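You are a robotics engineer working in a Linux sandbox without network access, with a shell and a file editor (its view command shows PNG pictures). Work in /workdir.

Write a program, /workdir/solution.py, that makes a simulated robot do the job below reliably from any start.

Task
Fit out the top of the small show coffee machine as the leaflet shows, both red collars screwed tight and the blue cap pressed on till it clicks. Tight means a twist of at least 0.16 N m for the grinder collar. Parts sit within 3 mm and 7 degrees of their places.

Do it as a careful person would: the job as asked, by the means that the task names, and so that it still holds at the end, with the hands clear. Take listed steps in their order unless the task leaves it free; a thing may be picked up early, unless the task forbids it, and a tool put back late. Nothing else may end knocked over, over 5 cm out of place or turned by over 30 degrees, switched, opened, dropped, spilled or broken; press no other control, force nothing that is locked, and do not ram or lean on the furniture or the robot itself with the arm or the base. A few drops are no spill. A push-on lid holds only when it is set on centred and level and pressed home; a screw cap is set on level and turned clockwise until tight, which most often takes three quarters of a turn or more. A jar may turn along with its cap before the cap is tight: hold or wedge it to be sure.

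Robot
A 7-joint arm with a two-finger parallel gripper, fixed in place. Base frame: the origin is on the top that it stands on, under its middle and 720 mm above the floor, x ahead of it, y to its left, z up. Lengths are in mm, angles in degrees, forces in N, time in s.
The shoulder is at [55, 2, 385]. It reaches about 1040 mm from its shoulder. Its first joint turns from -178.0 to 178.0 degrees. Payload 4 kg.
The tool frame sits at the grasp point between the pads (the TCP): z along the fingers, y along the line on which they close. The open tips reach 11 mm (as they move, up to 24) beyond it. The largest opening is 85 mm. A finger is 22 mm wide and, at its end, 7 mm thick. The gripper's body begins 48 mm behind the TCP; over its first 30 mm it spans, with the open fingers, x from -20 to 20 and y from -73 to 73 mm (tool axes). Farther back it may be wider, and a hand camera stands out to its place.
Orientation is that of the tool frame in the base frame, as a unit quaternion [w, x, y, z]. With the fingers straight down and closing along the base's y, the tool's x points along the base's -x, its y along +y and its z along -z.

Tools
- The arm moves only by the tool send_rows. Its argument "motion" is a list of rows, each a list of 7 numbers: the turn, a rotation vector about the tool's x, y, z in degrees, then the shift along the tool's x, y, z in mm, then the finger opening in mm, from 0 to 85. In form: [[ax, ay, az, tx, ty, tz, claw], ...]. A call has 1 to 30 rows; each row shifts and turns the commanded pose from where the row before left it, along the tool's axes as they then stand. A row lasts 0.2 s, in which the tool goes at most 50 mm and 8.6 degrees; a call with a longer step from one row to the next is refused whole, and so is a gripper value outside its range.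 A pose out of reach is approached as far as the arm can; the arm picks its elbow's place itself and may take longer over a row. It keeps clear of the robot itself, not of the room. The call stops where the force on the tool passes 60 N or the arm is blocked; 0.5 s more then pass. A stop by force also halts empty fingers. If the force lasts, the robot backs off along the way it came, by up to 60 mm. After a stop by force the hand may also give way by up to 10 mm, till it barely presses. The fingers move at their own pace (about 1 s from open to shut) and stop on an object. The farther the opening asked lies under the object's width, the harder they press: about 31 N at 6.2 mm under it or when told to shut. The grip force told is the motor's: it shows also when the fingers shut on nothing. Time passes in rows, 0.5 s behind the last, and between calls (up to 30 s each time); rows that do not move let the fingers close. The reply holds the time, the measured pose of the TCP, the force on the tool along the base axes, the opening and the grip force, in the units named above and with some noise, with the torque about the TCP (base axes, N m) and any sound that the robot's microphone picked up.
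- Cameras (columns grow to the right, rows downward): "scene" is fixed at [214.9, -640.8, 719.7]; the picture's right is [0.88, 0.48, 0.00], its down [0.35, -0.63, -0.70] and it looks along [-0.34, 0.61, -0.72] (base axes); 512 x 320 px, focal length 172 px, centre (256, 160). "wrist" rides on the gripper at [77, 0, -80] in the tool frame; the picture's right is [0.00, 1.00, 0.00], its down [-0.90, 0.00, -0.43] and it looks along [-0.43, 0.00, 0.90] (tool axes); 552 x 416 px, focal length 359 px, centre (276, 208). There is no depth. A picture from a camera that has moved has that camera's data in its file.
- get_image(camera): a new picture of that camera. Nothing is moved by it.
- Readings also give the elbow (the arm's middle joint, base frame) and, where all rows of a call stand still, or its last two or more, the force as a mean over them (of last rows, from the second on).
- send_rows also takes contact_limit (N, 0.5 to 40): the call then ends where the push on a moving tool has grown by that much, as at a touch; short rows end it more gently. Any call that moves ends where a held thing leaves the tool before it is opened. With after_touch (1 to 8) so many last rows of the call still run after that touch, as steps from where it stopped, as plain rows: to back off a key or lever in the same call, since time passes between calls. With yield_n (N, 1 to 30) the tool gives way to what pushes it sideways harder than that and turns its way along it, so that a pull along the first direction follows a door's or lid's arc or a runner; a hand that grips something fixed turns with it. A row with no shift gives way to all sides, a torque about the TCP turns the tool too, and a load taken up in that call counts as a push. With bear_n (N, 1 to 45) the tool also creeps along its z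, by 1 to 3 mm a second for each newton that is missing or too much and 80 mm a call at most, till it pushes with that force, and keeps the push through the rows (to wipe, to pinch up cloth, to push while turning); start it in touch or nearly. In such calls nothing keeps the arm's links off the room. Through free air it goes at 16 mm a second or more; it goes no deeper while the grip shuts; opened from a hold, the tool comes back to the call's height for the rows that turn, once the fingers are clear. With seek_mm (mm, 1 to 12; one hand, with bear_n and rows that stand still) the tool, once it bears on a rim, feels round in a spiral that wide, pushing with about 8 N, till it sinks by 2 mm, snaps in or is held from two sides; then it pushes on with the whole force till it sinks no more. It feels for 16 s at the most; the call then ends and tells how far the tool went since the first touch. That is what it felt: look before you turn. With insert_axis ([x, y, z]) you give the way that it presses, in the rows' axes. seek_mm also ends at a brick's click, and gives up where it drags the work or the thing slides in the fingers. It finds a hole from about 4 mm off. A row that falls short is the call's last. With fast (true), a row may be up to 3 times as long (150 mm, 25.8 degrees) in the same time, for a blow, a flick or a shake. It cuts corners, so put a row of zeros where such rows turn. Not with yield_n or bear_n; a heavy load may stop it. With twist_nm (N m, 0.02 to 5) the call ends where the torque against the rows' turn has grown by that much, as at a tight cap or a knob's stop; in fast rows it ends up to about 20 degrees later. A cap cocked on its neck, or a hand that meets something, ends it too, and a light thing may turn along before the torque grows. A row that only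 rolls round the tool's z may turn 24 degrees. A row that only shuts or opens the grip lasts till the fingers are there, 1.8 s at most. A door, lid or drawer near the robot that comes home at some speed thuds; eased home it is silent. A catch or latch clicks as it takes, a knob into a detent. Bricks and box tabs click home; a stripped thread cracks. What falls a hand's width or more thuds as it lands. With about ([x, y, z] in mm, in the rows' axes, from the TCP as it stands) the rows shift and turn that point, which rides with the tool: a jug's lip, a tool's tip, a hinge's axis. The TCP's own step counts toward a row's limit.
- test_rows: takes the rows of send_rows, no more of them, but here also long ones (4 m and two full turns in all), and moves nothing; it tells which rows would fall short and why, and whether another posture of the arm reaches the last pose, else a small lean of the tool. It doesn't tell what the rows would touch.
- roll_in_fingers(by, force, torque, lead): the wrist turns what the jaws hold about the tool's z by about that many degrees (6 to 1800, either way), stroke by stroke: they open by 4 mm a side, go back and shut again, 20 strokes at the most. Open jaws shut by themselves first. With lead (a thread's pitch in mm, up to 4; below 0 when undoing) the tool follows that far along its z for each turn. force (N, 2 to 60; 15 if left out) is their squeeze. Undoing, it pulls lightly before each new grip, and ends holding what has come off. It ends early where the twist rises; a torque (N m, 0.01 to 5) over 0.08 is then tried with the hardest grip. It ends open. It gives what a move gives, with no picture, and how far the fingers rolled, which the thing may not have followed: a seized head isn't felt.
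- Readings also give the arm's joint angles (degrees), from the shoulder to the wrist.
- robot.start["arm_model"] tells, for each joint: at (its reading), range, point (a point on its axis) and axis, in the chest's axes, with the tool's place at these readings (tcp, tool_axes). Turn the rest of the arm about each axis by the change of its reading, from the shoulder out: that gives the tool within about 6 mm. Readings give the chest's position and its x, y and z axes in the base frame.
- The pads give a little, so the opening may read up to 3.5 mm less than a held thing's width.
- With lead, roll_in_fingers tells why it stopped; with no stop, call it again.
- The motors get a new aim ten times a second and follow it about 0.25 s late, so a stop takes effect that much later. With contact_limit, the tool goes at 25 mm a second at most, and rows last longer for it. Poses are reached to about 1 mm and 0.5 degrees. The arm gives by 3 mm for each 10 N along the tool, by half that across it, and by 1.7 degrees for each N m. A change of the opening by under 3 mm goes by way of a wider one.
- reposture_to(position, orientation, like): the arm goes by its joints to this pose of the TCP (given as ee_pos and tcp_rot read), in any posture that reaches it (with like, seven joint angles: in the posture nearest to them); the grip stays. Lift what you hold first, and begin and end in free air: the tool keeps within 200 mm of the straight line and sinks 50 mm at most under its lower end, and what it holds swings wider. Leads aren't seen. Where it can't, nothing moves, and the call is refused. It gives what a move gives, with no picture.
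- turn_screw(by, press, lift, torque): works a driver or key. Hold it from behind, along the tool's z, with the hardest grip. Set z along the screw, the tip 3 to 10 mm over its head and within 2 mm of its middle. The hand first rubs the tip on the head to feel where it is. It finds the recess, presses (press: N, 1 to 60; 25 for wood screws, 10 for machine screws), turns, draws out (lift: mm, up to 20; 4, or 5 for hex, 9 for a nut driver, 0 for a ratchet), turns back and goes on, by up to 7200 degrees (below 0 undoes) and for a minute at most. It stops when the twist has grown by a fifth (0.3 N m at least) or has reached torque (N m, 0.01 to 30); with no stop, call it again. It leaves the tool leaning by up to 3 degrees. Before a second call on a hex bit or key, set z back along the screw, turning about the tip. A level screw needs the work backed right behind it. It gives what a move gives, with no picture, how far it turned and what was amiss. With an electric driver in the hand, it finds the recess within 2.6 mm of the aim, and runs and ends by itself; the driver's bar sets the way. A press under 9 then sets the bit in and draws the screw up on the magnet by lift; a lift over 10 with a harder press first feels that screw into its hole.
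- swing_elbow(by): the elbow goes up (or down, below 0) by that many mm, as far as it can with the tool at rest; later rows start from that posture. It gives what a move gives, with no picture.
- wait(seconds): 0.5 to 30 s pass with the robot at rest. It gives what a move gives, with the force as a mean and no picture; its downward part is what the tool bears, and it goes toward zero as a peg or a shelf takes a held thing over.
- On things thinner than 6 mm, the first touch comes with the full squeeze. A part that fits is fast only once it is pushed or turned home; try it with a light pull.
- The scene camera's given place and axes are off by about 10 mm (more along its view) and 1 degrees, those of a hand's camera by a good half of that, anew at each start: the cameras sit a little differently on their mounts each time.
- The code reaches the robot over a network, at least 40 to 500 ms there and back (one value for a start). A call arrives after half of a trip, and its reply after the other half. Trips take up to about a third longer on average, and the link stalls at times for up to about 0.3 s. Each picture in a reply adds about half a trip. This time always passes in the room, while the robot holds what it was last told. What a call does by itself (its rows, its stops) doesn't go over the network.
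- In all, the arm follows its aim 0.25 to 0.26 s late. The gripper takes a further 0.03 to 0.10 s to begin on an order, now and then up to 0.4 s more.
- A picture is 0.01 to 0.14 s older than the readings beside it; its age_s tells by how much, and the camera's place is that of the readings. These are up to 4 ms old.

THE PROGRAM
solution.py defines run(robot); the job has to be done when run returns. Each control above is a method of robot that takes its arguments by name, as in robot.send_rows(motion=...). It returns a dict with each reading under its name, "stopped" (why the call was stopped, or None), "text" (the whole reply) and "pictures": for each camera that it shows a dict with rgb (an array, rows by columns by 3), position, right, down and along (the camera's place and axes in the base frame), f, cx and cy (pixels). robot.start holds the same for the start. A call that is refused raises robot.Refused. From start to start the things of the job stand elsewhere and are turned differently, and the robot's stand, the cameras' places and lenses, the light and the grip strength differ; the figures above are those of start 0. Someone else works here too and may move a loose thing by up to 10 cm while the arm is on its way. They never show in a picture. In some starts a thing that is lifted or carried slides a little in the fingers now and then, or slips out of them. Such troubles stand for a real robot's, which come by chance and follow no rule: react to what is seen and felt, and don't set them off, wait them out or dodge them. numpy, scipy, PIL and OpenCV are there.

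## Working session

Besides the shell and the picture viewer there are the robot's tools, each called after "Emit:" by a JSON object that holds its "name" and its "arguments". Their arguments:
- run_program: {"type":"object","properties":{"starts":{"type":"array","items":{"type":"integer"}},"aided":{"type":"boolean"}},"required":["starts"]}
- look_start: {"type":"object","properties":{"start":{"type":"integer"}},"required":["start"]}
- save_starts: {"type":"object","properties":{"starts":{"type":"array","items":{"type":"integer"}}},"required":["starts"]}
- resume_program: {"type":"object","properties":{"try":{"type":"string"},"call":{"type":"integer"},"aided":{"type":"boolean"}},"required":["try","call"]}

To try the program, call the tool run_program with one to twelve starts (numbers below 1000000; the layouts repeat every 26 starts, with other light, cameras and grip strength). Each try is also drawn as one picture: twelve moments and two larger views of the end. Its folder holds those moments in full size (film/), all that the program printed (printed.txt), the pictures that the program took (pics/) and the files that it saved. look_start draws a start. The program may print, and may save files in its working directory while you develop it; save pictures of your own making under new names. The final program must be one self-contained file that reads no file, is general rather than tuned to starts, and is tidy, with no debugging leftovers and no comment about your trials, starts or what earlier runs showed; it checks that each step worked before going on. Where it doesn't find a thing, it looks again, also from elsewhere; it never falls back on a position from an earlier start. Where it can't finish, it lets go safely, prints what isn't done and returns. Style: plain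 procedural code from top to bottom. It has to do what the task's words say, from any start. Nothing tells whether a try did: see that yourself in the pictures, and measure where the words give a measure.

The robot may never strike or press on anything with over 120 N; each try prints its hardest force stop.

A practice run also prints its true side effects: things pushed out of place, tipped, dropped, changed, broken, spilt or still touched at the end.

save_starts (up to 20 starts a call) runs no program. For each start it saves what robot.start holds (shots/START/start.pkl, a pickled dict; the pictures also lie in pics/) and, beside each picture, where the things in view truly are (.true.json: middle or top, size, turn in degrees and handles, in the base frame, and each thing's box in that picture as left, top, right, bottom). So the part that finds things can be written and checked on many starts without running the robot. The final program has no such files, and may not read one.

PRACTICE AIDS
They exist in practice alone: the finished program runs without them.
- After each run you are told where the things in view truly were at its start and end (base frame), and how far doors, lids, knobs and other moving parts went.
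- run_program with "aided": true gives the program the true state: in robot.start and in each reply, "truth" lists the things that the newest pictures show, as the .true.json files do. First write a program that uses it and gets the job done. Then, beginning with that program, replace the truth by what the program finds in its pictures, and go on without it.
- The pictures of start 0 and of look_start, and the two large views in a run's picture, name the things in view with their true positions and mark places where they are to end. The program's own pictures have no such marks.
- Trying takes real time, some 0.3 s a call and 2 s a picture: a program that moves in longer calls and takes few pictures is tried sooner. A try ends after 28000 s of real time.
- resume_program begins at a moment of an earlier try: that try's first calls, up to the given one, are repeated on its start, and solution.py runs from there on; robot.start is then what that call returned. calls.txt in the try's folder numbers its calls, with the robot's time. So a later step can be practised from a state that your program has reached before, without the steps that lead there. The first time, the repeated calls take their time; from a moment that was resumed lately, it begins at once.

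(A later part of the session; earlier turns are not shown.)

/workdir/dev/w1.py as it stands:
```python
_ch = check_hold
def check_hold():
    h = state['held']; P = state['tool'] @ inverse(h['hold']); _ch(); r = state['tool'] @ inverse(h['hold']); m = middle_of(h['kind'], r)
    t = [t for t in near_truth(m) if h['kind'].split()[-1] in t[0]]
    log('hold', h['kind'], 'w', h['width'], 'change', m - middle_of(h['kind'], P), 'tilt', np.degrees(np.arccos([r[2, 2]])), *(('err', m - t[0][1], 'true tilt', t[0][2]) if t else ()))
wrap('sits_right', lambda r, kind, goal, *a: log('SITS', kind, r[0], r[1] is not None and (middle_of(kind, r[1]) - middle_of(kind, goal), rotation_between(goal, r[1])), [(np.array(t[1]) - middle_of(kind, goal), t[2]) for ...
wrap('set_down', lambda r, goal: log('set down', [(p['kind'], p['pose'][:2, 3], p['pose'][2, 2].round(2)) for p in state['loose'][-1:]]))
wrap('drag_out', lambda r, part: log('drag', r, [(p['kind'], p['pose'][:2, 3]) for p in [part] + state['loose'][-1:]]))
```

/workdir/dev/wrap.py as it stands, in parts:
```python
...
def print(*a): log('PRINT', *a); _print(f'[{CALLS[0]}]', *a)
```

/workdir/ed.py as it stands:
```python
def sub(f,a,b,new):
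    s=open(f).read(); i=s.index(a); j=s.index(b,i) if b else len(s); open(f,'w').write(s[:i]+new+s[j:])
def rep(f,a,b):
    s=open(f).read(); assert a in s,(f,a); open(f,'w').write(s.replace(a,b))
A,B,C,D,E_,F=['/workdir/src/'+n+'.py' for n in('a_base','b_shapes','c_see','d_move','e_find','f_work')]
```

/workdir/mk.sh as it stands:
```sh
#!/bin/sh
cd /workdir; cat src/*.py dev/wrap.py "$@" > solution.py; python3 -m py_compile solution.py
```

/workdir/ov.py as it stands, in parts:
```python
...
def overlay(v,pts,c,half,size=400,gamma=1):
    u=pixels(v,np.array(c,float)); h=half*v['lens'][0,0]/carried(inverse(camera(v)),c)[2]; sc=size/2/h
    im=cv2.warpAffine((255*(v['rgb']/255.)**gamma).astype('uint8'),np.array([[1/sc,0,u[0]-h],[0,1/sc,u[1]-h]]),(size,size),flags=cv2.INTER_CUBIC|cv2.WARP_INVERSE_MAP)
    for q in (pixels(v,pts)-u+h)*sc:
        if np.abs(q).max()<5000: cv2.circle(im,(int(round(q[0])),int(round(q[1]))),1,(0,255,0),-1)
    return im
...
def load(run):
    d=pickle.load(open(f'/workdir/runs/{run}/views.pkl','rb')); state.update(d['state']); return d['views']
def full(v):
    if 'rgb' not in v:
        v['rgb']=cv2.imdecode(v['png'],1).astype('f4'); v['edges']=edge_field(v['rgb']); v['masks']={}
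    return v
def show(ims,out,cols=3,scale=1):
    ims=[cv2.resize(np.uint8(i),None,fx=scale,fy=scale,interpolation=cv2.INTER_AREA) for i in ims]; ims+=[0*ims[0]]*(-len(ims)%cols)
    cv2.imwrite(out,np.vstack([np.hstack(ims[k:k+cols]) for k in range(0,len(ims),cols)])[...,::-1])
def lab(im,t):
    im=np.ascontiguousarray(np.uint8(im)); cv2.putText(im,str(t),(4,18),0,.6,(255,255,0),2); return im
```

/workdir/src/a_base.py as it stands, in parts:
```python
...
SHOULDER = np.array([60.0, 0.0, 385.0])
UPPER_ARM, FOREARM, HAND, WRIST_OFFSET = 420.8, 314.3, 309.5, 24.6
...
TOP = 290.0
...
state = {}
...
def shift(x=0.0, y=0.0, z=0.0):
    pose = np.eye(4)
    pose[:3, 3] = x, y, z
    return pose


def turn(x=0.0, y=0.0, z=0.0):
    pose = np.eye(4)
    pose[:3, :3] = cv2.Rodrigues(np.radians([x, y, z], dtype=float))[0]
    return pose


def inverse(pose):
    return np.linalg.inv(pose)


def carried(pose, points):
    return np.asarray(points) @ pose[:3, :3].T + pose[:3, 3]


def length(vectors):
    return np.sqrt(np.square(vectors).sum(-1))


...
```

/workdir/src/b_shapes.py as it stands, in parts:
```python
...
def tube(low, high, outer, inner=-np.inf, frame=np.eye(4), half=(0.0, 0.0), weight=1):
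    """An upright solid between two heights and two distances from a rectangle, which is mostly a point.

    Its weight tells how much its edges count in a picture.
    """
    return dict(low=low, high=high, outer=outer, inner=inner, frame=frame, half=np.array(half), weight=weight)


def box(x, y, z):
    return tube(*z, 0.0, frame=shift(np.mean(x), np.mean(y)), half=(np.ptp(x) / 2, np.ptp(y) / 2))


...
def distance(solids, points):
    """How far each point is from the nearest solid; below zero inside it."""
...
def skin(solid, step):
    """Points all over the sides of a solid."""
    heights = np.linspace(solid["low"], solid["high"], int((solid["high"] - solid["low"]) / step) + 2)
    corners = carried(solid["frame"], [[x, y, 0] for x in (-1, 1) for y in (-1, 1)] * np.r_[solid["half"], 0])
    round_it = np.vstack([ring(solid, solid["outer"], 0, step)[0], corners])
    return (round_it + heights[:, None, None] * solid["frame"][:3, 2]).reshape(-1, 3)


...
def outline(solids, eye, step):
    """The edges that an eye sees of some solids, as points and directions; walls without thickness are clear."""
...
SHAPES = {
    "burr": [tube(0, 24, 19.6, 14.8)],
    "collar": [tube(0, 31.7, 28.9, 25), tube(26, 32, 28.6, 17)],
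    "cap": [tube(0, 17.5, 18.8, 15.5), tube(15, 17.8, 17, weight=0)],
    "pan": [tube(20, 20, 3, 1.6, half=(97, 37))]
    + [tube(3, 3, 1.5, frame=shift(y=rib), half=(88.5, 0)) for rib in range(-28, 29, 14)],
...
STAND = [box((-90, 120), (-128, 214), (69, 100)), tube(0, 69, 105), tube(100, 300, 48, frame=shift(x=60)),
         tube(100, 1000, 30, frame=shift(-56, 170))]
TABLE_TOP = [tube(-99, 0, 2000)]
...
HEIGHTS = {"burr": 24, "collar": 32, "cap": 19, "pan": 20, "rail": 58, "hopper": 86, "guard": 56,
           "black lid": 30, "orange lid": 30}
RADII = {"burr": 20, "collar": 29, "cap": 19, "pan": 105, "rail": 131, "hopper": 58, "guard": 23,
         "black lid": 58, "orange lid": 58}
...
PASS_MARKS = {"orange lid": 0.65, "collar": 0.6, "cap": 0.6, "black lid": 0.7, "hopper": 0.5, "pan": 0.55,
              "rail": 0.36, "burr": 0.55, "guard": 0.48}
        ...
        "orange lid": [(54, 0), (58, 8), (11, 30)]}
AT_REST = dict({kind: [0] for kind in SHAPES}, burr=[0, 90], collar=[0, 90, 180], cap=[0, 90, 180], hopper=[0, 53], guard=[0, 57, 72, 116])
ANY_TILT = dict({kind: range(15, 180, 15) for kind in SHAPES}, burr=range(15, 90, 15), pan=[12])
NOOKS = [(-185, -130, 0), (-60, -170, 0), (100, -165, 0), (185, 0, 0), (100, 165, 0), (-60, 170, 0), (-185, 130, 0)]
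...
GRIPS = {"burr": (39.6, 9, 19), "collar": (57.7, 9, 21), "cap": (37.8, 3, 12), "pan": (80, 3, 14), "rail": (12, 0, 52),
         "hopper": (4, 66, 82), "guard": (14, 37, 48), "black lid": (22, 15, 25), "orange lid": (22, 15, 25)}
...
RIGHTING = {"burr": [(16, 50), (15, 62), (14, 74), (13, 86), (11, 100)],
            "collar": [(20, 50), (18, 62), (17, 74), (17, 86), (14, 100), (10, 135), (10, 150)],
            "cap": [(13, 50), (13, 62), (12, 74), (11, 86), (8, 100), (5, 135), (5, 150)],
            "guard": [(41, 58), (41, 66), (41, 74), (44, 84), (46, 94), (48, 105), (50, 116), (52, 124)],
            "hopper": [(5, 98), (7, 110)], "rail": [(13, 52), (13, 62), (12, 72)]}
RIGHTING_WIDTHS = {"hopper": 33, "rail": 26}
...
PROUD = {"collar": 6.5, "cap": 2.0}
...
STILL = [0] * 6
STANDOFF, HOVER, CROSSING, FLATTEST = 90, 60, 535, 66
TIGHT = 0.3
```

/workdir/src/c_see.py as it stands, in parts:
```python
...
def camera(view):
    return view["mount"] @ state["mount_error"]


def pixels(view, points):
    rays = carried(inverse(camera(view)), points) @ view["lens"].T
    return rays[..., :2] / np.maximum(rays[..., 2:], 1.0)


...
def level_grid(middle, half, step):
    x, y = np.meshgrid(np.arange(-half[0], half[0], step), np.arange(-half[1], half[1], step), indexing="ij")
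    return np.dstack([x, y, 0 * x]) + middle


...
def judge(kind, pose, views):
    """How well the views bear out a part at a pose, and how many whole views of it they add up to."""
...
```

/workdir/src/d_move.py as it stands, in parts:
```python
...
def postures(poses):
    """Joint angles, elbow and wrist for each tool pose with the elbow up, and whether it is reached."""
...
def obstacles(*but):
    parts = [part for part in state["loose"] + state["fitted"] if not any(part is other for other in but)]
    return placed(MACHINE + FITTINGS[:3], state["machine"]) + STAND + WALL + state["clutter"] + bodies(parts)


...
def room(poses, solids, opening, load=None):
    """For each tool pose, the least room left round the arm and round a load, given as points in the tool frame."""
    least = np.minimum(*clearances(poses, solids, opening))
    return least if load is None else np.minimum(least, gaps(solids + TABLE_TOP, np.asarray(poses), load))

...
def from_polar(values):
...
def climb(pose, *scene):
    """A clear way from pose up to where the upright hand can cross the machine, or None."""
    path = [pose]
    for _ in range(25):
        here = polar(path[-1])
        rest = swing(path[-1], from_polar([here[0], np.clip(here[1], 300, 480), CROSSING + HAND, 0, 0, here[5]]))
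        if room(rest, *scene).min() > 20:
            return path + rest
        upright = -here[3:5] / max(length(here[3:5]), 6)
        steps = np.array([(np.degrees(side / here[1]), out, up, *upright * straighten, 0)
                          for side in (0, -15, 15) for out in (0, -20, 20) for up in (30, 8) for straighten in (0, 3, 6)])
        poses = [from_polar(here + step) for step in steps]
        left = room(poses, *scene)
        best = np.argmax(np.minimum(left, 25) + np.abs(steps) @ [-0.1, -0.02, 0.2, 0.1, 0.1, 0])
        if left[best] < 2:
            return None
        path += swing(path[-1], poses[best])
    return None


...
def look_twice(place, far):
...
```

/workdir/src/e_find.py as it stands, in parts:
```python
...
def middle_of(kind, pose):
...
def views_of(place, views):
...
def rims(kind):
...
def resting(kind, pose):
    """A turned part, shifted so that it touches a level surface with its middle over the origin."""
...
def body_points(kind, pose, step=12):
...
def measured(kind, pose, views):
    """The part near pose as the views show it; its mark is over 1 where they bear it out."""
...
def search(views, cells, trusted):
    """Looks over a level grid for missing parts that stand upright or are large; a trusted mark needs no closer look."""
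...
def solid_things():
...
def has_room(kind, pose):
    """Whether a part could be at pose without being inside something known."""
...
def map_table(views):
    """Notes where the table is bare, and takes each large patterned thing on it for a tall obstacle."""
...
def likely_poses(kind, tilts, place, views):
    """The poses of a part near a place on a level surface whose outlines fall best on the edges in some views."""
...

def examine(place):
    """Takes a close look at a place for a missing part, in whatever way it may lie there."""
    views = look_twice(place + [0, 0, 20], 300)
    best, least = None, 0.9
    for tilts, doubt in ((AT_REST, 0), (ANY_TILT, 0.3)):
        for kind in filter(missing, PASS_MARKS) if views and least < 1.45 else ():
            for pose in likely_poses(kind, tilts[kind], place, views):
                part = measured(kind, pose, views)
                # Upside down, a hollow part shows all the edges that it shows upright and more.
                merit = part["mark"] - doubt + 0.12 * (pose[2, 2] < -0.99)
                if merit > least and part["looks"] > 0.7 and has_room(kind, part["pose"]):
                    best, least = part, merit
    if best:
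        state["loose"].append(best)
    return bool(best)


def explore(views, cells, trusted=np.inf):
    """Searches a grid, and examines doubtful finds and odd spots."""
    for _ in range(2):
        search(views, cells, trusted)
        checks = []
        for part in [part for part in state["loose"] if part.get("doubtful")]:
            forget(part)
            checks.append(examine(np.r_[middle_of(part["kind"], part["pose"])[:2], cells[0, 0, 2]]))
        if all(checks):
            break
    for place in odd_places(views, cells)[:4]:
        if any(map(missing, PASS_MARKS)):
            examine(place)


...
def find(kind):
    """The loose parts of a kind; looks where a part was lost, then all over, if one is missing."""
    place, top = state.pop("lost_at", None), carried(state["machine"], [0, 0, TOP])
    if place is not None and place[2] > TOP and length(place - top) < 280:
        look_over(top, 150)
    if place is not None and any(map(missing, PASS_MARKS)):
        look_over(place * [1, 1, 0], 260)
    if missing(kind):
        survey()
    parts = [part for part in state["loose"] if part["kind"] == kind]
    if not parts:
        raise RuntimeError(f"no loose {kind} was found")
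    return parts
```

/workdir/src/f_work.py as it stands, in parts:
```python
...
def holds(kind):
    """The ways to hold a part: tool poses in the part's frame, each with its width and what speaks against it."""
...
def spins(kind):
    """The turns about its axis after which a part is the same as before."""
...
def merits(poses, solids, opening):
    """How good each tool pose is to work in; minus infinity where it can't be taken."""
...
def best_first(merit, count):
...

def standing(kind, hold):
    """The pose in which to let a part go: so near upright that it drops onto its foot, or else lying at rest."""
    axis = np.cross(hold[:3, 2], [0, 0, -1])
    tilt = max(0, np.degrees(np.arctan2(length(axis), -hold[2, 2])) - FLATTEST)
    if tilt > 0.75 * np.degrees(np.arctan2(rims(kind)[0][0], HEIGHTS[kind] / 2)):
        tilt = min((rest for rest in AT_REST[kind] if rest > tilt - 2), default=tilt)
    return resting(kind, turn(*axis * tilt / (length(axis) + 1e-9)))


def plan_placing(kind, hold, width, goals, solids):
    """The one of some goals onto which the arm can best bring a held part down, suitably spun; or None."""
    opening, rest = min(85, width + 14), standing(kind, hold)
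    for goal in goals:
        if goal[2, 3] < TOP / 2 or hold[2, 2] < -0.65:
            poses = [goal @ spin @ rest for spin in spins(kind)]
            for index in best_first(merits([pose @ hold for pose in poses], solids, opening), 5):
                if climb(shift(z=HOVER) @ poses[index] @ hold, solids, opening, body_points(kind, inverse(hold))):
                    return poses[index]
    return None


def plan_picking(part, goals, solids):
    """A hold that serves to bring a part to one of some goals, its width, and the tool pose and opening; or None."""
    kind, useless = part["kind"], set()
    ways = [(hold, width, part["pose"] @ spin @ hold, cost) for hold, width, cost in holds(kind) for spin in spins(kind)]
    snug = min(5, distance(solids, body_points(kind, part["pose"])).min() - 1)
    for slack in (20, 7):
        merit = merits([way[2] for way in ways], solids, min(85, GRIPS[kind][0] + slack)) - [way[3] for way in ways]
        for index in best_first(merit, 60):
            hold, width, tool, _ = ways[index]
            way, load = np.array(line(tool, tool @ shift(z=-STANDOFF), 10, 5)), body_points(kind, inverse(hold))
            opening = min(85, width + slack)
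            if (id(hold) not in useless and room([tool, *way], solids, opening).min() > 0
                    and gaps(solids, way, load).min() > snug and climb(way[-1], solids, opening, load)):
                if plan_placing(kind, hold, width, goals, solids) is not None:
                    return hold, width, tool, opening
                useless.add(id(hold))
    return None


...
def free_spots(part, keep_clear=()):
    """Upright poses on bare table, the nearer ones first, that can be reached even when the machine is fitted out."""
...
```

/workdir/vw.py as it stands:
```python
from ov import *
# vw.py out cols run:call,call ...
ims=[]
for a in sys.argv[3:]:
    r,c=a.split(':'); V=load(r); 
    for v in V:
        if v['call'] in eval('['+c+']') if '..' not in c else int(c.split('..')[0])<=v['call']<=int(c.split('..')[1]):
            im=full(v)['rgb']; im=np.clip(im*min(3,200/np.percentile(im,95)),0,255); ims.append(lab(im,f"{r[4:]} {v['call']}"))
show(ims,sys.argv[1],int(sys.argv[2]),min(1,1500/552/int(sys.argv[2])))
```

Emit:
{"name": "run_program", "arguments": {"starts": [117], "aided": true}}

```text
start 117: the program ran to its end; ended at 38 s after 21 calls; force stops 0; side effects: none; picture: runs/030_start117/film.png
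truly, at the start (base frame, mm): cup rail middle [476.0, 340.0, 29.0], turned 73.0 degrees; ring burr middle [413.0, 536.0, 12.0], turned -47.0 degrees; empty bean hopper middle [39.0, 295.0, 38.0], turned 18.0 degrees; finger guard middle [296.0, 240.0, 28.0], turned 17.0 degrees; decaf lid middle [219.0, 422.0, 15.0], turned 168.0 degrees; grinder collar middle [485.0, -510.0, 16.0], turned -137.0 degrees; grinder collar middle [378.0, 354.0, 16.0], turned -7.0 degrees
truly, at the end (base frame, mm): cup rail middle [476.0, 340.0, 29.0], turned 73.0 degrees; ring burr middle [413.0, 536.0, 12.0], turned -47.0 degrees; empty bean hopper middle [39.0, 295.0, 38.0], turned 18.0 degrees; finger guard middle [296.0, 240.0, 28.0], turned 17.0 degrees; decaf lid middle [219.0, 422.0, 15.0], turned 168.0 degrees; grinder collar middle [485.0, -510.0, 16.0], turned -137.0 degrees; grinder collar middle [378.0, 354.0, 16.0], turned -7.0 degrees
[1] [ -50.    35.   -60.    30.  -102.2  113.     0.7] 0.1765170512694883
[1] [ -25.    40.  -110.    35.   -48.7  113.     1.7] 0.02474610043838823
[1] [  10.    45.  -150.    40.    -2.   111.5   -0.5] 1.8315335954449694e-06
[1] [  50.    45.  -160.    40.    26.4  113.   101.2] 7.360314164858848e-05
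[18] it found no way there; nothing moved
[18] it found no way there; nothing moved
```

```bash
cd /workdir; python3 vw.py pics/a.png 2 030_start117:2..29
```

```text
(no output)
```

View /workdir/pics/a.png

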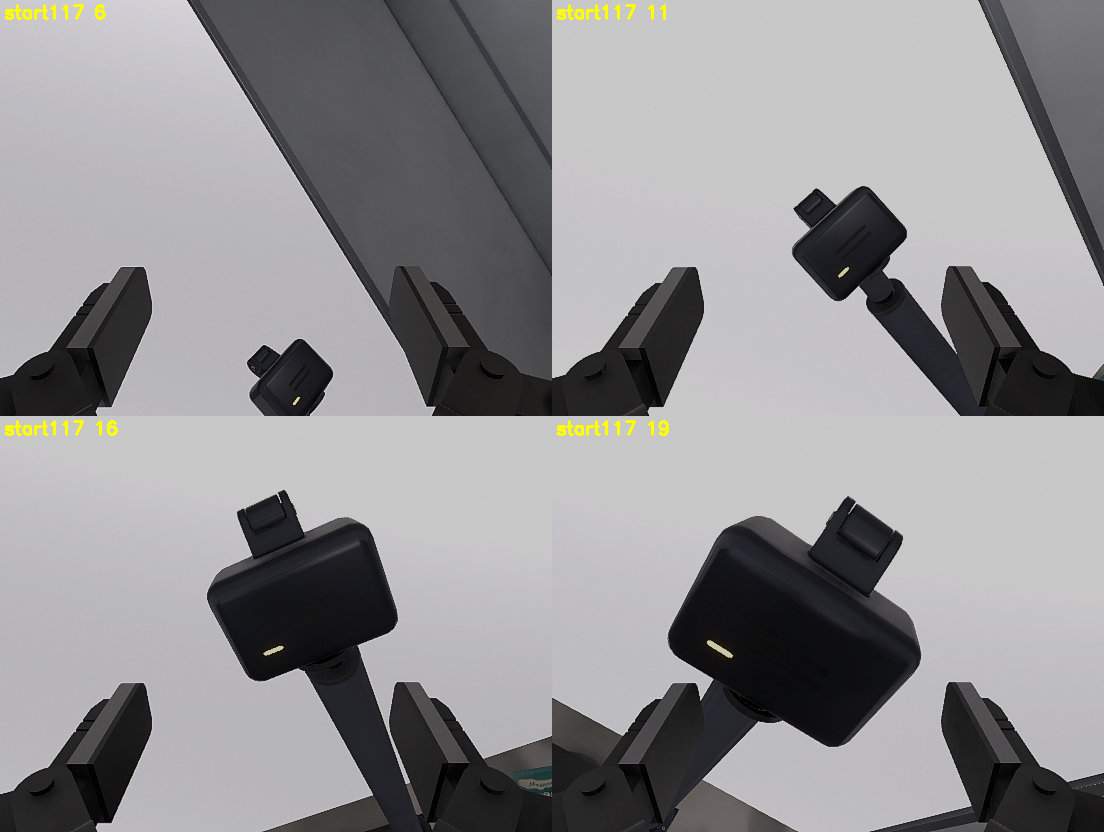

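```bash
cd /workdir; export OMP_NUM_THREADS=1 OPENBLAS_NUM_THREADS=1; cat > t_head.py <<'E'
from ov import *
load('025_start117'); me=state['mount_error']; V=[full(v) for v in load('030_start117')]; state['mount_error']=me
off=[(0,0),(552,0),(0,416),(552,416)]
def tri(obs):
    r=least_squares(lambda x:np.ravel([pixels(V[i],x)-(np.array(u)-off[i]) for i,u in obs]),[0,170,850]); return r.x.round(),round(r.cost,1)
print('led',tri([(0,(296,400)),(1,(843,272)),(2,(273,650)),(3,(719,649))]))
print('tl',tri([(1,(792,252)),(2,(207,595)),(3,(725,528))]))
print('tr',tri([(1,(863,186)),(2,(365,528)),(3,(920,655))]))
print('bl',tri([(1,(839,301)),(2,(255,680)),(3,(668,640))]))
print('br',tri([(1,(907,233)),(2,(396,624)),(3,(835,746))]))
print('top',tri([(0,(259,351)),(1,(806,198)),(2,(260,501)),(3,(877,515))]))
H=box((-75,20),(105,235),(780,880))
show([overlay(v,skin(H,20),[-20,170,830],160) for v in V],'pics/a.png',4)
for q in ([-37,-8,-13,128],[-32,-10,-9,125],[82,21,-5,110],[-30,-12,1,107],[84,22,1,131],[-20,-15,0,110]):
    e=SHOULDER+Rotation.from_euler('ZY',q[:2],degrees=True).apply([0,-18,UPPER_ARM]); print(q,e,distance([H],e[None]))
E
python3 t_head.py
```

```text
led (array([ 10., 144., 833.]), np.float64(0.5))
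tl (array([-12., 123., 871.]), np.float64(2.0))
tr (array([-16., 217., 869.]), np.float64(3.8))
bl (array([  5., 122., 810.]), np.float64(3.5))
br (array([  9., 215., 813.]), np.float64(2.6))
top (array([-53., 170., 889.]), np.float64(8.7))
[-37, -8, -13, 128] [  2.4   20.87 801.7 ] [84.13]
[-32, -10, -9, 125] [-11.51  23.46 799.41] [81.54]
[82, 21, -5, 110] [ 98.81 146.83 777.85] [78.84]
[-30, -12, 1, 107] [-24.77  28.16 796.6 ] [76.84]
[84, 22, 1, 131] [ 94.38 154.89 775.16] [74.54]
[-20, -15, 0, 110] [-48.5   20.34 791.46] [84.66]
```

View /workdir/pics/a.png

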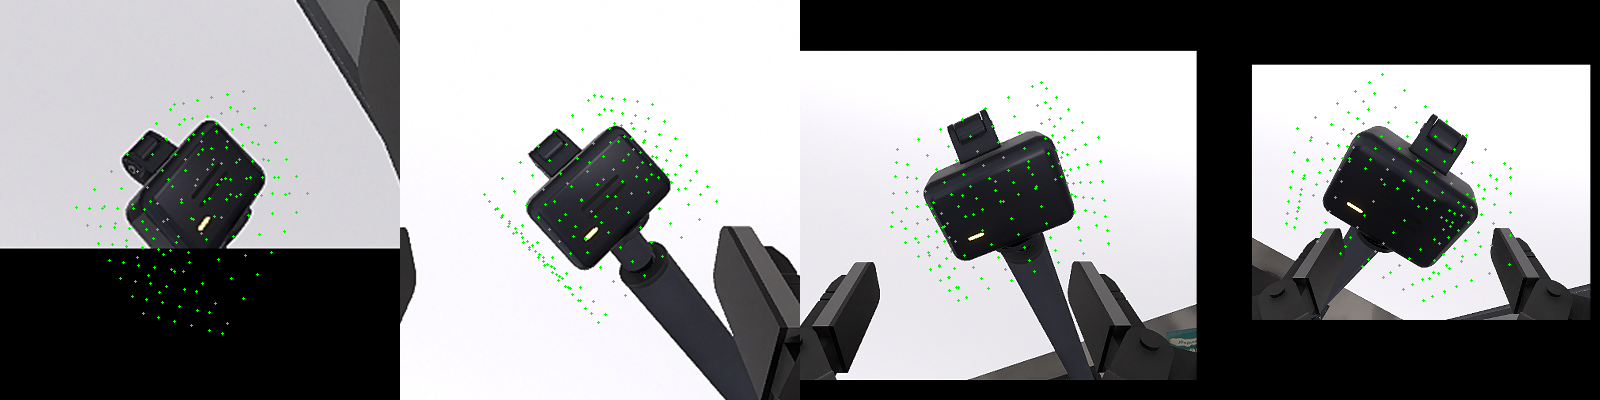

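```bash
cd /workdir; export OMP_NUM_THREADS=1 OPENBLAS_NUM_THREADS=1; python3 - <<'E'
from ed import *
rep(B,'''         tube(100, 1000, 30, frame=shift(-56, 170))]''','''         tube(100, 900, 30, frame=shift(-56, 170)), box((-75, 30), (118, 222), (795, 900))]''')
rep(D,'from_polar([here[0], np.clip(here[1], 300, 480), CROSSING + HAND, 0, 0, here[5]]))','''from_polar([min(here[0], 55), np.clip(here[1], 300, 480), CROSSING + HAND, 0, 0, here[5]]))''')
E
cat > t_128.py <<'E'
from ov import *
V=load('025_start128'); state['fitted']=[]
S=[full(v) for v in V if 'survey' in v['who'] and v['call']<=57]; print([(v['call'],'examine' in v['who']) for v in S])
P=shift(86,290); out=[]
for v in views_of(middle_of('hopper',P),S):
    print(v['call'],camera(v)[:3,3],judge('hopper',P,[v]),measured('hopper',P,[v])['mark'])
    out.append(lab(overlay(v,carried(P,outline(SHAPES['hopper'],carried(inverse(P),camera(v)[:3,3]),8)[0]),[86,290,40],130),v['call']))
print(measured('hopper',P,S[:-2]),measured('hopper',P,S[-2:]))
state['loose']=[p for p in state['loose'] if p['kind']!='guard']
print(has_room('hopper',P), distance(solid_things(),body_points('hopper',P)).min())
for p in likely_poses('hopper',[0,53],np.array([86.1,290.3,0]),S[-2:]): m=measured('hopper',p,S[-2:]); print(p[:3,3],p[2,2],m['mark'],m['looks'])
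show(out,'pics/a.png',4)
E
python3 t_128.py
```

```text
[(24, False), (26, False), (28, False), (30, False), (32, False), (35, False), (38, False), (42, False), (44, False), (46, False), (54, True), (57, True)]
24 [126.92 421.8  519.43] (np.float64(0.7552454355224376), np.float64(1.0), array([0.53, 0.55, 0.57])) 1.527439359742961
30 [378.05 424.19 523.42] (np.float64(0.6768331068269919), np.float64(0.09959664011334556), array([0.56, 0.59, 0.62])) 1.339090478438772
54 [ 98.43 440.27 279.57] (np.float64(0.7766752613456768), np.float64(0.946878698224852), array([0.6 , 0.62, 0.65])) 1.5449450901779522
57 [ 25.19 372.28 301.33] (np.float64(0.7941273688900972), np.float64(0.9677440676845793), array([0.63, 0.65, 0.67])) 1.6525148959492089
{'kind': 'hopper', 'pose': array([[  1.  ,   0.  ,   0.  ,  86.12],
       [  0.  ,   1.  ,   0.  , 290.32],
       [  0.  ,   0.  ,   1.  ,   0.  ],
       [  0.  ,   0.  ,   0.  ,   1.  ]]), 'mark': np.float64(1.4980725721576733), 'looks': np.float64(1.0995966401133455)} {'kind': 'hopper', 'pose': array([[  1.  ,   0.  ,   0.  ,  86.7 ],
       [  0.  ,   1.  ,   0.  , 290.07],
       [  0.  ,   0.  ,   1.  ,   0.  ],
       [  0.  ,   0.  ,   0.  ,   1.  ]]), 'mark': np.float64(1.5999560761443556), 'looks': np.float64(1.9183690676845793)}
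True 18.26702049470356
[ 86.6 290.8   0. ] 1.0 1.5931485202745506 1.9186258394767521
[ 86.6  273.96  12.78] 0.6018150231520484 0.5786543459054303 2.0
[ 89.47 274.38  12.78] 0.6018150231520484 0.5703680966359073 2.0
[ 78.73 229.38  12.78] 0.6018150231520484 0.5084178174294708 1.8977251507069701
[ 70.99 233.14  12.78] 0.6018150231520484 0.4464899646262957 1.9190973534971645
[ 94.69 275.2   12.78] 0.6018150231520483 0.5648379454553254 2.0
[ 63.51 235.2   12.78] 0.6018150231520484 0.4093253056028814 1.9152939412679673
[ 92.21 273.14  12.78] 0.6018150231520484 0.5146726450801898 2.0
[125.88 241.52  12.78] 0.6018150231520484 0.47123197133933975 1.845808938565507
[134.38 248.11  12.78] 0.6018150231520484 0.4535549156423242 1.8396692115998157
[ 96.79 278.02  12.78] 0.601815023152048 0.5561526022872654 2.0
[102.2  282.71  12.78] 0.6018150231520484 0.43342030650107277 2.0
```

View /workdir/pics/a.png

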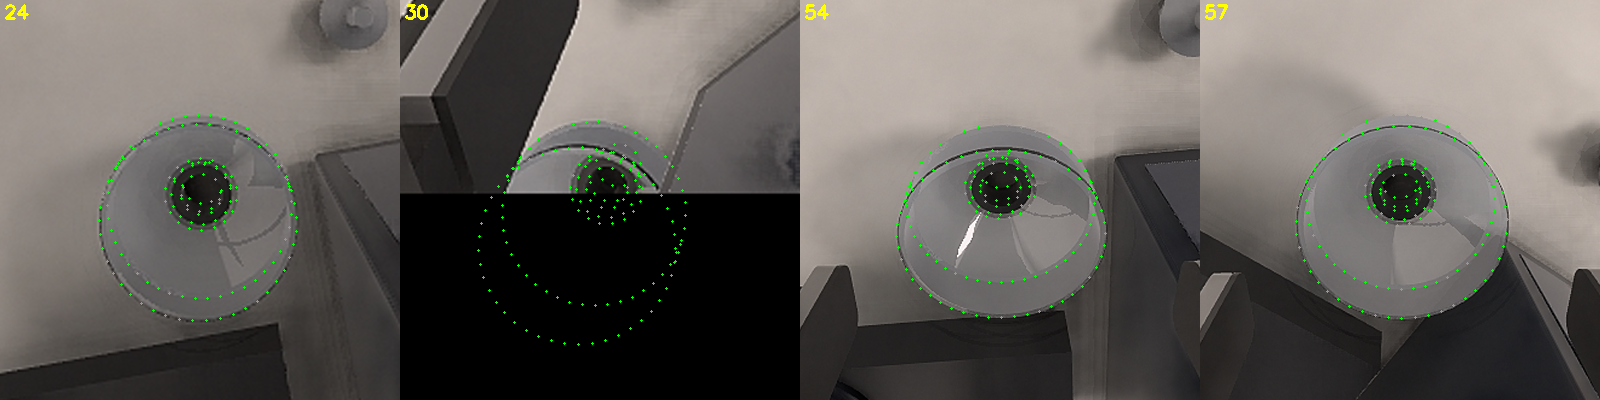

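```bash
cd /workdir; export OMP_NUM_THREADS=1 OPENBLAS_NUM_THREADS=1; cp -r src bak/src_025; python3 - <<'E'
from ed import *
sub(E_,'def examine(place):','def explore(','''def identify(place, views):
    """The missing part that some views show best near a place, in whatever way it may lie there; or None."""
    best, least = None, 0.9
    for tilts, doubt in ((AT_REST, 0), (ANY_TILT, 0.3)):
        for kind in filter(missing, PASS_MARKS) if views and least < 1.45 else ():
            for pose in likely_poses(kind, tilts[kind], place, views):
                part = measured(kind, pose, views)
                # Upside down, a hollow part shows all the edges that it shows upright and more.
                merit = part["mark"] - doubt + 0.12 * (kind in PROUD and pose[2, 2] < -0.99)
                if merit > least and part["looks"] > 0.7 and has_room(kind, part["pose"]):
                    best, least = part, merit
            # A small part's outline may also fit a detail of a large one.
            if least > 1.15 and RADII[best["kind"]] > 50:
                return best
    return best


def examine(place):
    """Takes a close look at a place; tells whether a missing part is there."""
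    part = identify(place, look_twice(place + [0, 0, 20], 300))
    state["loose"] += [part] * bool(part)
    return bool(part)


''')
rep(E_,'''    if not parts:
        raise RuntimeError(f"no loose''','''    if not parts:
        state["loose"] = []
        raise RuntimeError(f"no loose''')
rep(B,'''burr=[0, 90], collar=[0, 90, 180], cap=[0, 90, 180], hopper=[0, 53], guard=[0, 57, 72, 116])''','''burr=[0, 90], collar=[0, 90, 180], cap=[0, 90, 180],
               hopper=[0, 53, 180], guard=[0, 57, 72, 116])''')
rep(B,'"hopper": [(5, 98), (7, 110)],','"hopper": [(5, 98), (7, 110), (8, 130), (8, 142)],')
rep(F,'if rest > tilt - 2), default=tilt)','if tilt - 2 < rest < 180), default=tilt)')
sub(F,'def plan_placing(','def plan_picking(','''def lying(pose):
    return pose[2, 2] < 0.64


def regrip_merits(kind, frames, rest, solids):
    """How well a part that lies at rest in each of some frames can be gripped so as to stand it up."""
    tools = [rest @ spin @ hold for hold, _, _ in holds(kind) if not lying(standing(kind, hold)) for spin in spins(kind)]
    tools = sorted(tools, key=lambda tool: tool[2, 2] + abs(tool[2, 1]))[:12]
    merit = merits([frame @ tool for frame in frames for tool in tools], solids, min(85, GRIPS[kind][0] + 20))
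    return merit.reshape(len(frames), -1).max(1)


def plan_placing(kind, hold, width, goals, solids):
    """The one of some goals onto which the arm can best bring a held part down, suitably spun; or None."""
    opening, rest = min(85, width + 14), standing(kind, hold)
    for goal in goals:
        if goal[2, 3] < TOP / 2 or hold[2, 2] < -0.65:
            frames = goal @ spins(kind)
            merit = merits(frames @ rest @ hold, solids, opening)
            if lying(rest) and merit.max() > -np.inf:
                later = regrip_merits(kind, frames, rest, solids)
                merit += np.where(later > 18, later, -np.inf)
            for pose in frames[best_first(merit, 5)] @ rest:
                if climb(shift(z=HOVER) @ pose @ hold, solids, opening, body_points(kind, inverse(hold))):
                    return pose
    return None


''')
E
cat > t_129.py <<'E'
from ov import *
V=load('025_start129'); state['fitted']=state['fitted'][:7]; out=[]
G=[v for v in V if 288<v['call']<=350]; print([(v['call'],v['who'][1:4]) for v in G][:8])
S=[full(v) for v in G[:2]]; keep=list(state['loose'])
search(S,level_grid([250,-200,0],(260,260),2.),np.inf); print([(p['kind'],p['pose'][:3,3],p['pose'][2,2],p['mark']) for p in state['loose'][len(keep):]]); state['loose']=keep
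for S,pl in (([full(v) for v in G[2:4]],[83,-197,0]),([full(v) for v in G[-2:]],[140,-250,0])):
    p=identify(np.array(pl,float),S); print(p and (p['kind'],middle_of(p['kind'],p['pose']),p['pose'][2,2],p['mark']))
    P=shift(121,-209)@resting('hopper',turn(x=180)); print(measured('hopper',P,S)['mark'],measured('hopper',shift(121,-209),S)['mark'])
    for v in S: out.append(lab(overlay(v,carried(P,outline(SHAPES['hopper'],carried(inverse(P),camera(v)[:3,3]),8)[0]),[121,-209,40],90),v['call']))
show(out,'pics/a.png',4)
q=dict(kind='hopper',pose=P); state['loose'].append(q); t0=time.time(); g=free_spots(q); print([x[:2,3] for x in g]); p=plan_picking(q,g,obstacles(q)); print(p,time.time()-t0)
if p: print(plan_placing('hopper',p[0],p[1],g,obstacles(q)))
E
python3 t_129.py
```

```text
[(293, ['look_twice', 'look_over', 'find']), (297, ['look_twice', 'look_over', 'find']), (303, ['look_twice', 'examine', 'explore']), (308, ['look_twice', 'examine', 'explore']), (310, ['look_twice', 'examine', 'explore']), (312, ['look_twice', 'examine', 'explore']), (318, ['survey', 'find', 'put_on']), (320, ['survey', 'find', 'put_on'])]
[('hopper', array([ 120.73, -208.38,   86.  ]), np.float64(-1.0), np.float64(1.3103169934103887))]
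('hopper', array([ 120.36, -208.6 ,   43.  ]), np.float64(-1.0), np.float64(1.4221931920509157))
1.4221931920509157 0.15978872411543465
('hopper', array([ 120.54, -208.6 ,   43.  ]), np.float64(-1.0), np.float64(1.4571247743659987))
1.4626267412985543 0.18760308992909328
[array([ 220., -330.]), array([ 280., -250.]), array([ 320., -350.]), array([140., 310.]), array([ 360., -590.]), array([ 40., 330.]), array([240., 330.]), array([340., 330.]), array([120., 610.]), array([ 380., -270.]), array([280., 430.]), array([ 340., -470.])]
None 0.4190785884857178
```

View /workdir/pics/a.png

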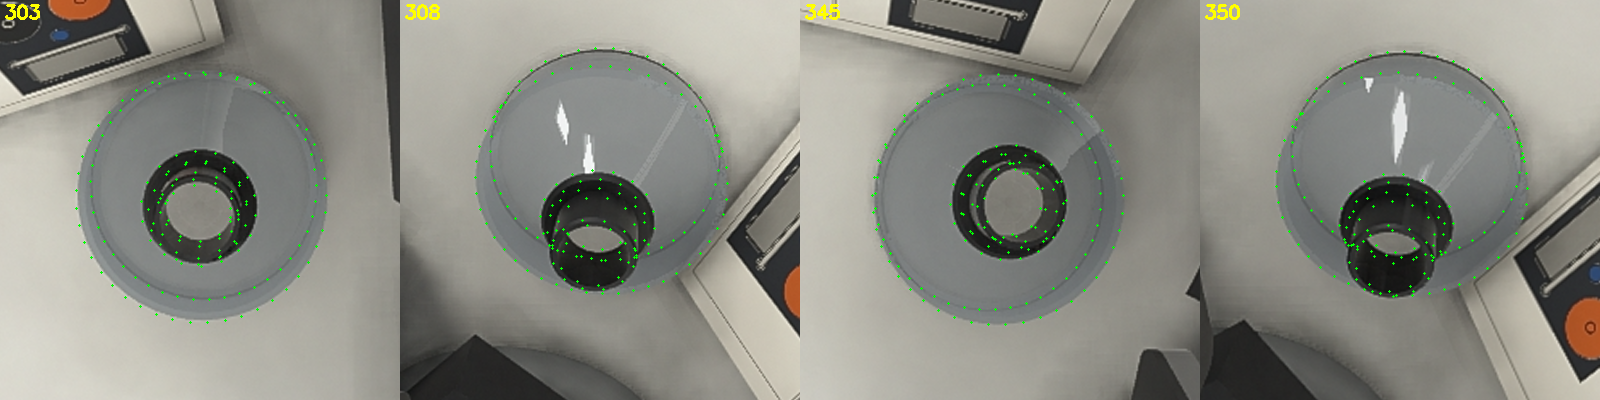

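```bash
cd /workdir; export OMP_NUM_THREADS=1 OPENBLAS_NUM_THREADS=1; python3 - <<'E'
from ed import *
sub(F,'def standing(','def plan_picking(','''def release_tilt(kind, hold):
    """The tilt at which to let a part go: so near upright that it drops onto its foot, or else lying on its side."""
    tilt = max(0, np.degrees(np.arccos(np.clip(-hold[2, 2], -1, 1))) - FLATTEST)
    if tilt < 0.75 * np.degrees(np.arctan2(rims(kind)[0][0], HEIGHTS[kind] / 2)):
        return tilt
    return max(tilt, *AT_REST[kind][:2])


def tipped(kind, hold, tilt):
    """A held part on a level surface, tilted so that the hand comes nearer to upright."""
    axis = np.cross(hold[:3, 2], [0, 0, -1])
    return resting(kind, turn(*axis * tilt / (length(axis) + 1e-9)))


def regrip_merits(kind, frames, rest, solids):
    """How well a part that lies at rest in each of some frames can be gripped so as to stand it up."""
    tools = np.vstack([rest @ spins(kind) @ hold for hold, _, _ in holds(kind) if release_tilt(kind, hold) < LYING])
    tools = tools[np.argsort(tools[:, 2, 2] + np.abs(tools[:, 2, 1]))[:12]]
    merit = merits(np.vstack(frames[:, None] @ tools), solids, min(85, GRIPS[kind][0] + 20))
    return merit.reshape(len(frames), -1).max(1)


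def plan_placing(kind, hold, width, goals, solids):
    """The one of some goals onto which the arm can best bring a held part down, suitably spun; or None."""
    opening, tilt = min(85, width + 14), release_tilt(kind, hold)
    for goal in goals:
        if goal[2, 3] < TOP / 2 or hold[2, 2] < -0.65:
            poses = goal @ spins(kind) @ tipped(kind, hold, tilt)
            merit = merits(poses @ hold, solids, opening)
            if tilt > LYING and merit.max() > -np.inf:
                later = regrip_merits(kind, goal @ spins(kind), tipped(kind, hold, max(AT_REST[kind][:2])), solids)
                merit += np.where(later > 18, later, -np.inf)
            for pose in poses[best_first(merit, 5)]:
                if climb(shift(z=HOVER) @ pose @ hold, solids, opening, body_points(kind, inverse(hold))):
                    return pose
    return None


''')
rep(B,'STANDOFF, HOVER, CROSSING, FLATTEST = 90, 60, 535, 66','STANDOFF, HOVER, CROSSING, FLATTEST, LYING = 90, 60, 535, 66, 50')
rep(B,'(8, 130), (8, 142)]','(8, 130), (8, 142), (8, 155), (8, 168)]')
rep(B,'(10, 135), (10, 150)]','(10, 135), (10, 150), (10, 168)]')
rep(B,'(5, 135), (5, 150)]','(5, 135), (5, 150), (5, 165)]')
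E
cat > t_129.py <<'E'
from ov import *
V=load('025_start129'); state['fitted']=state['fitted'][:7]
P=shift(121,-209)@resting('hopper',turn(x=180)); q=dict(kind='hopper',pose=P); state['loose'].append(q)
map_table([full(v) for v in V if 'survey' in v['who'] and 'examine' not in v['who']][:10])
g=free_spots(q); sol=obstacles(q); print(distance(state['clutter'],body_points('hopper',P)).min())
for h,w,c in holds('hopper')[44::2]:
    T=P@spins('hopper')@h; print(int(np.degrees(np.arccos(-h[2,2]))),room(T,sol,53).max().round(),room(T,[s for s in sol if not any(s is c for c in state['clutter'])],53).max().round(), plan_placing('hopper',h,w,g,sol) is not None)
t0=time.time(); p=plan_picking(q,g,sol); print(p,time.time()-t0)
if p: print(plan_placing('hopper',p[0],p[1],g,obstacles(q)))
E
python3 t_129.py
```

```text
35.6996976489671
168 35.0 35.0 False
(array([[ -0.34,   0.  ,   0.94, -15.23],
       [  0.  ,  -1.  ,   0.  ,  -0.  ],
       [  0.94,   0.  ,   0.34,   1.46],
       [  0.  ,   0.  ,   0.  ,   1.  ]]), 33, array([[   0.12,   -0.94,   -0.32,  126.21],
       [  -0.32,   -0.34,    0.88, -223.32],
       [  -0.94,   -0.  ,   -0.34,   84.54],
       [   0.  ,    0.  ,    0.  ,    1.  ]]), 53) 1.2763938903808594
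[[  0.06  -1.     0.08 116.64]
 [  0.6    0.1    0.79 575.82]
 [ -0.8   -0.     0.6   12.78]
 [  0.     0.     0.     1.  ]]
```

```bash
cd /workdir; export OMP_NUM_THREADS=1 OPENBLAS_NUM_THREADS=1; sed -i 's/\[44::2\]/[22::2]/' t_129.py; python3 t_129.py | head -14; python3 t_right.py "[('hopper',53),('hopper',180),('collar',180),('cap',180),('guard',116),('guard',60),('burr',90),('rail',100)]"; python3 t_plan.py "range(26)" | grep "\*\*"; cat > t_117.py <<'E'
from ov import *
V=load('025_start117'); state['loose']=[p for p in state['loose'] if p['kind']!='hopper']
S=[full(v) for v in V if 'survey' in v['who'] and 'examine' not in v['who']][:10]
search(S,level_grid([60,300,0],(150,150),2.),1); q=state['loose'][-1]; print(q)
g=free_spots(q); sol=obstacles(q);  print([x[:2,3] for x in g])
t0=time.time(); p=plan_picking(q,g,sol); print(p,time.time()-t0)
if p: print(plan_placing('hopper',p[0],p[1],g,obstacles(q)))
E
python3 t_117.py
```

```text
35.6996976489671
98 -99.0 -99.0 True
98 -5.0 -5.0 True
110 -99.0 -99.0 False
110 17.0 17.0 True
130 -99.0 -99.0 False
130 35.0 35.0 False
142 -99.0 -99.0 False
142 35.0 35.0 False
155 -99.0 -99.0 False
155 35.0 35.0 False
168 35.0 35.0 True
168 35.0 35.0 False
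(array([[ -0.34,   0.  ,   0.94, -15.23],
hopper 53 +++ +++ +++ +++ +++ +++ +++ +++ +++ +++ +++ +++ 36 /36 14
hopper 180 +++ +++ +++ +++ +++ +++ +++ +++ +++ +++ +++ +++ 36 /36 21
collar 180 +++ ddd +++ +++ +++ +++ +++ +++ +++ +++ +++ +++ 33 /36 17
cap 180 +++ +++ +++ +++ ddd +++ +++ +++ +++ +++ +++ +++ 33 /36 19
guard 116 d+d +++ ++d +++ +++ +++ +++ +++ +++ +++ ++d ++d 31 /36 23
guard 60 +++ +++ +++ +++ +++ +++ +++ +++ +++ +++ +++ +++ 36 /36 16
burr 90 +++ dd+ +++ ++c +++ -+c +++ +++ +++ ++c +++ +++ 30 /36 27
rail 100 +-+ +-c ccc +-+ +-+ +-+ -c+ +cc --- c+c +c+ +-+ 16 /36 45
3 y0 3s **house burr [ 145 -130]; house guard 8deg [40  5]; **decaf guard [488 197]
5 y-50 3s house burr 24deg [3 3]; house guard 16deg [40  4]; **decaf guard [529  80]
13 y50 3s **decaf hopper [ 68 313]; decaf guard 24deg [23 20]
{'kind': 'hopper', 'pose': array([[  0.62,   0.48,  -0.62,  66.4 ],
       [ -0.79,   0.36,  -0.5 , 316.78],
       [ -0.02,   0.8 ,   0.6 ,  13.32],
       [  0.  ,   0.  ,   0.  ,   1.  ]]), 'mark': np.float64(1.4455048578458127), 'looks': np.float64(1.0), 'doubtful': np.True_}
[array([ 60., 330.]), array([ 80., 450.]), array([100., 550.]), array([160., 310.]), array([120., 650.]), array([200., 570.]), array([320., 350.]), array([ 140., -250.]), array([ 240., -250.]), array([ 320., -570.]), array([ 180., -350.]), array([360., 450.])]
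(array([[ -0.14,   0.  ,   0.99, -19.02],
       [  0.  ,  -1.  ,   0.  ,  -0.  ],
       [  0.99,   0.  ,   0.14,   2.33],
       [  0.  ,   0.  ,   0.  ,   1.  ]]), 33, array([[ -0.57,  -0.69,  -0.45,  71.89],
       [ -0.43,   0.71,  -0.56, 324.97],
       [  0.7 ,  -0.12,  -0.7 ,  29.76],
       [  0.  ,   0.  ,   0.  ,   1.  ]]), 53) 0.3104987144470215
[[ -0.32   0.84  -0.43  98.47]
 [ -0.51  -0.54  -0.67 478.95]
 [ -0.8   -0.     0.6   12.78]
 [  0.     0.     0.     1.  ]]
```

```bash
cd /workdir; export OMP_NUM_THREADS=1 OPENBLAS_NUM_THREADS=1; head -5 t_129.py > t_x.py; cat >> t_x.py <<'E'
for h,w,c in holds('hopper')[22::2]:
    t=release_tilt('hopper',h); o=[]
    for goal in g:
        poses=goal@spins('hopper')@tipped('hopper',h,t); m=merits(poses@h,sol,47); l=regrip_merits('hopper',goal@spins('hopper'),tipped('hopper',h,53),sol)
        k=best_first(m+np.where(l>18,l,-np.inf),5)
        o.append(f"{postures(poses@h)[3].sum()}/{(m>-np.inf).sum()}/{len(k)}/{sum(bool(climb(shift(z=HOVER) @ p @ h, sol, 47, body_points('hopper', inverse(h)))) for p in poses[k])}")
    print(int(np.degrees(np.arccos(-h[2,2]))),int(t),*o)
E
python3 t_x.py
```

```text
35.6996976489671
98 53 27/2/0/0 26/3/0/0 19/3/1/1 17/5/5/5 19/2/2/2 16/4/1/1
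98 53 0/0/0/0 0/0/0/0 14/3/1/1 13/3/2/2 13/1/1/1 13/3/2/2
110 53 29/0/0/0 26/0/0/0 17/0/0/0 15/0/0/0 17/0/0/0 15/0/0/0
110 53 0/0/0/0 0/0/0/0 11/1/1/1 9/1/0/0 8/0/0/0 11/1/0/0
130 64 28/0/0/0 23/0/0/0 16/0/0/0 15/0/0/0 18/0/0/0 13/0/0/0
130 64 0/0/0/0 2/0/0/0 6/0/0/0 8/0/0/0 8/0/0/0 7/1/0/0
142 76 27/0/0/0 21/0/0/0 16/0/0/0 15/0/0/0 18/0/0/0 13/0/0/0
142 76 0/0/0/0 2/1/0/0 6/0/0/0 8/0/0/0 8/0/0/0 7/1/0/0
155 89 25/0/0/0 20/0/0/0 16/0/0/0 15/0/0/0 18/0/0/0 13/0/0/0
155 89 0/0/0/0 2/1/0/0 6/0/0/0 8/0/0/0 8/0/0/0 7/1/0/0
168 102 25/0/0/0 20/1/0/0 18/0/0/0 15/1/1/1 18/1/1/1 13/1/0/0
168 102 2/0/0/0 3/1/0/0 8/0/0/0 8/0/0/0 8/0/0/0 8/1/0/0
```

```bash
cd /workdir; export OMP_NUM_THREADS=1 OPENBLAS_NUM_THREADS=1; python3 - <<'E'
from ed import *
sub(F,'def release_tilt(','def tipped(','''def release_tilt(kind, hold):
    """The tilt at which to let a part go: so near upright that it drops onto its foot, or else lying on its side."""
    lean = np.degrees(np.arccos(np.clip(-hold[2, 2], -1, 1)))
    if lean - FLATTEST < 0.75 * np.degrees(np.arctan2(rims(kind)[0][0], HEIGHTS[kind] / 2)):
        return max(0, lean - FLATTEST)
    return np.clip(lean - 48, max(AT_REST[kind][:2]), 105)


''')
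E
python3 t_x.py; python3 t_right.py "[('hopper',180),('collar',180),('cap',180),('guard',116)]"; ./mk.sh dev/w1.py
```

```text
35.6996976489671
98 53 27/2/0/0 26/3/0/0 19/3/1/1 17/5/5/5 19/2/2/2 16/4/1/1
98 53 0/0/0/0 0/0/0/0 14/3/1/1 13/3/2/2 13/1/1/1 13/3/2/2
110 62 27/2/0/0 26/3/0/0 17/2/1/1 17/5/5/5 19/2/2/2 15/3/1/1
110 62 0/0/0/0 1/0/0/0 11/2/1/1 13/3/2/2 13/1/1/1 13/3/2/2
130 82 27/5/0/0 26/5/0/0 17/3/1/1 17/7/5/5 19/2/2/2 16/4/1/1
130 82 1/0/0/0 3/1/0/0 12/3/1/1 13/4/3/3 13/1/1/1 13/3/2/2
142 94 27/5/0/0 26/5/0/0 19/4/1/1 17/8/5/5 19/3/3/3 16/4/1/1
142 94 2/0/0/0 3/1/0/0 15/4/1/1 13/5/4/4 13/2/2/2 13/3/2/2
155 105 27/5/0/0 25/5/0/0 17/4/2/2 17/8/5/5 19/2/2/2 16/5/2/2
155 105 3/0/0/0 4/1/0/0 13/3/1/1 13/4/3/3 13/2/2/2 13/3/2/2
168 105 28/4/0/0 25/5/0/0 17/2/2/2 15/1/1/1 17/1/1/1 15/1/0/0
168 105 1/0/0/0 3/1/0/0 10/0/0/0 8/0/0/0 8/0/0/0 11/1/0/0
hopper 180 +++ +++ +++ +++ +++ +++ +++ +++ +++ +++ +++ +++ 36 /36 14
collar 180 +++ ddd +++ +++ +++ +++ +++ +++ +++ +++ +++ +++ 33 /36 17
cap 180 +++ +++ +++ +++ ddd +++ +++ +++ +++ +++ +++ +++ 33 /36 18
guard 116 d+d +++ ++d +++ +++ +++ +++ +++ +++ +++ ++d ++d 31 /36 18
```

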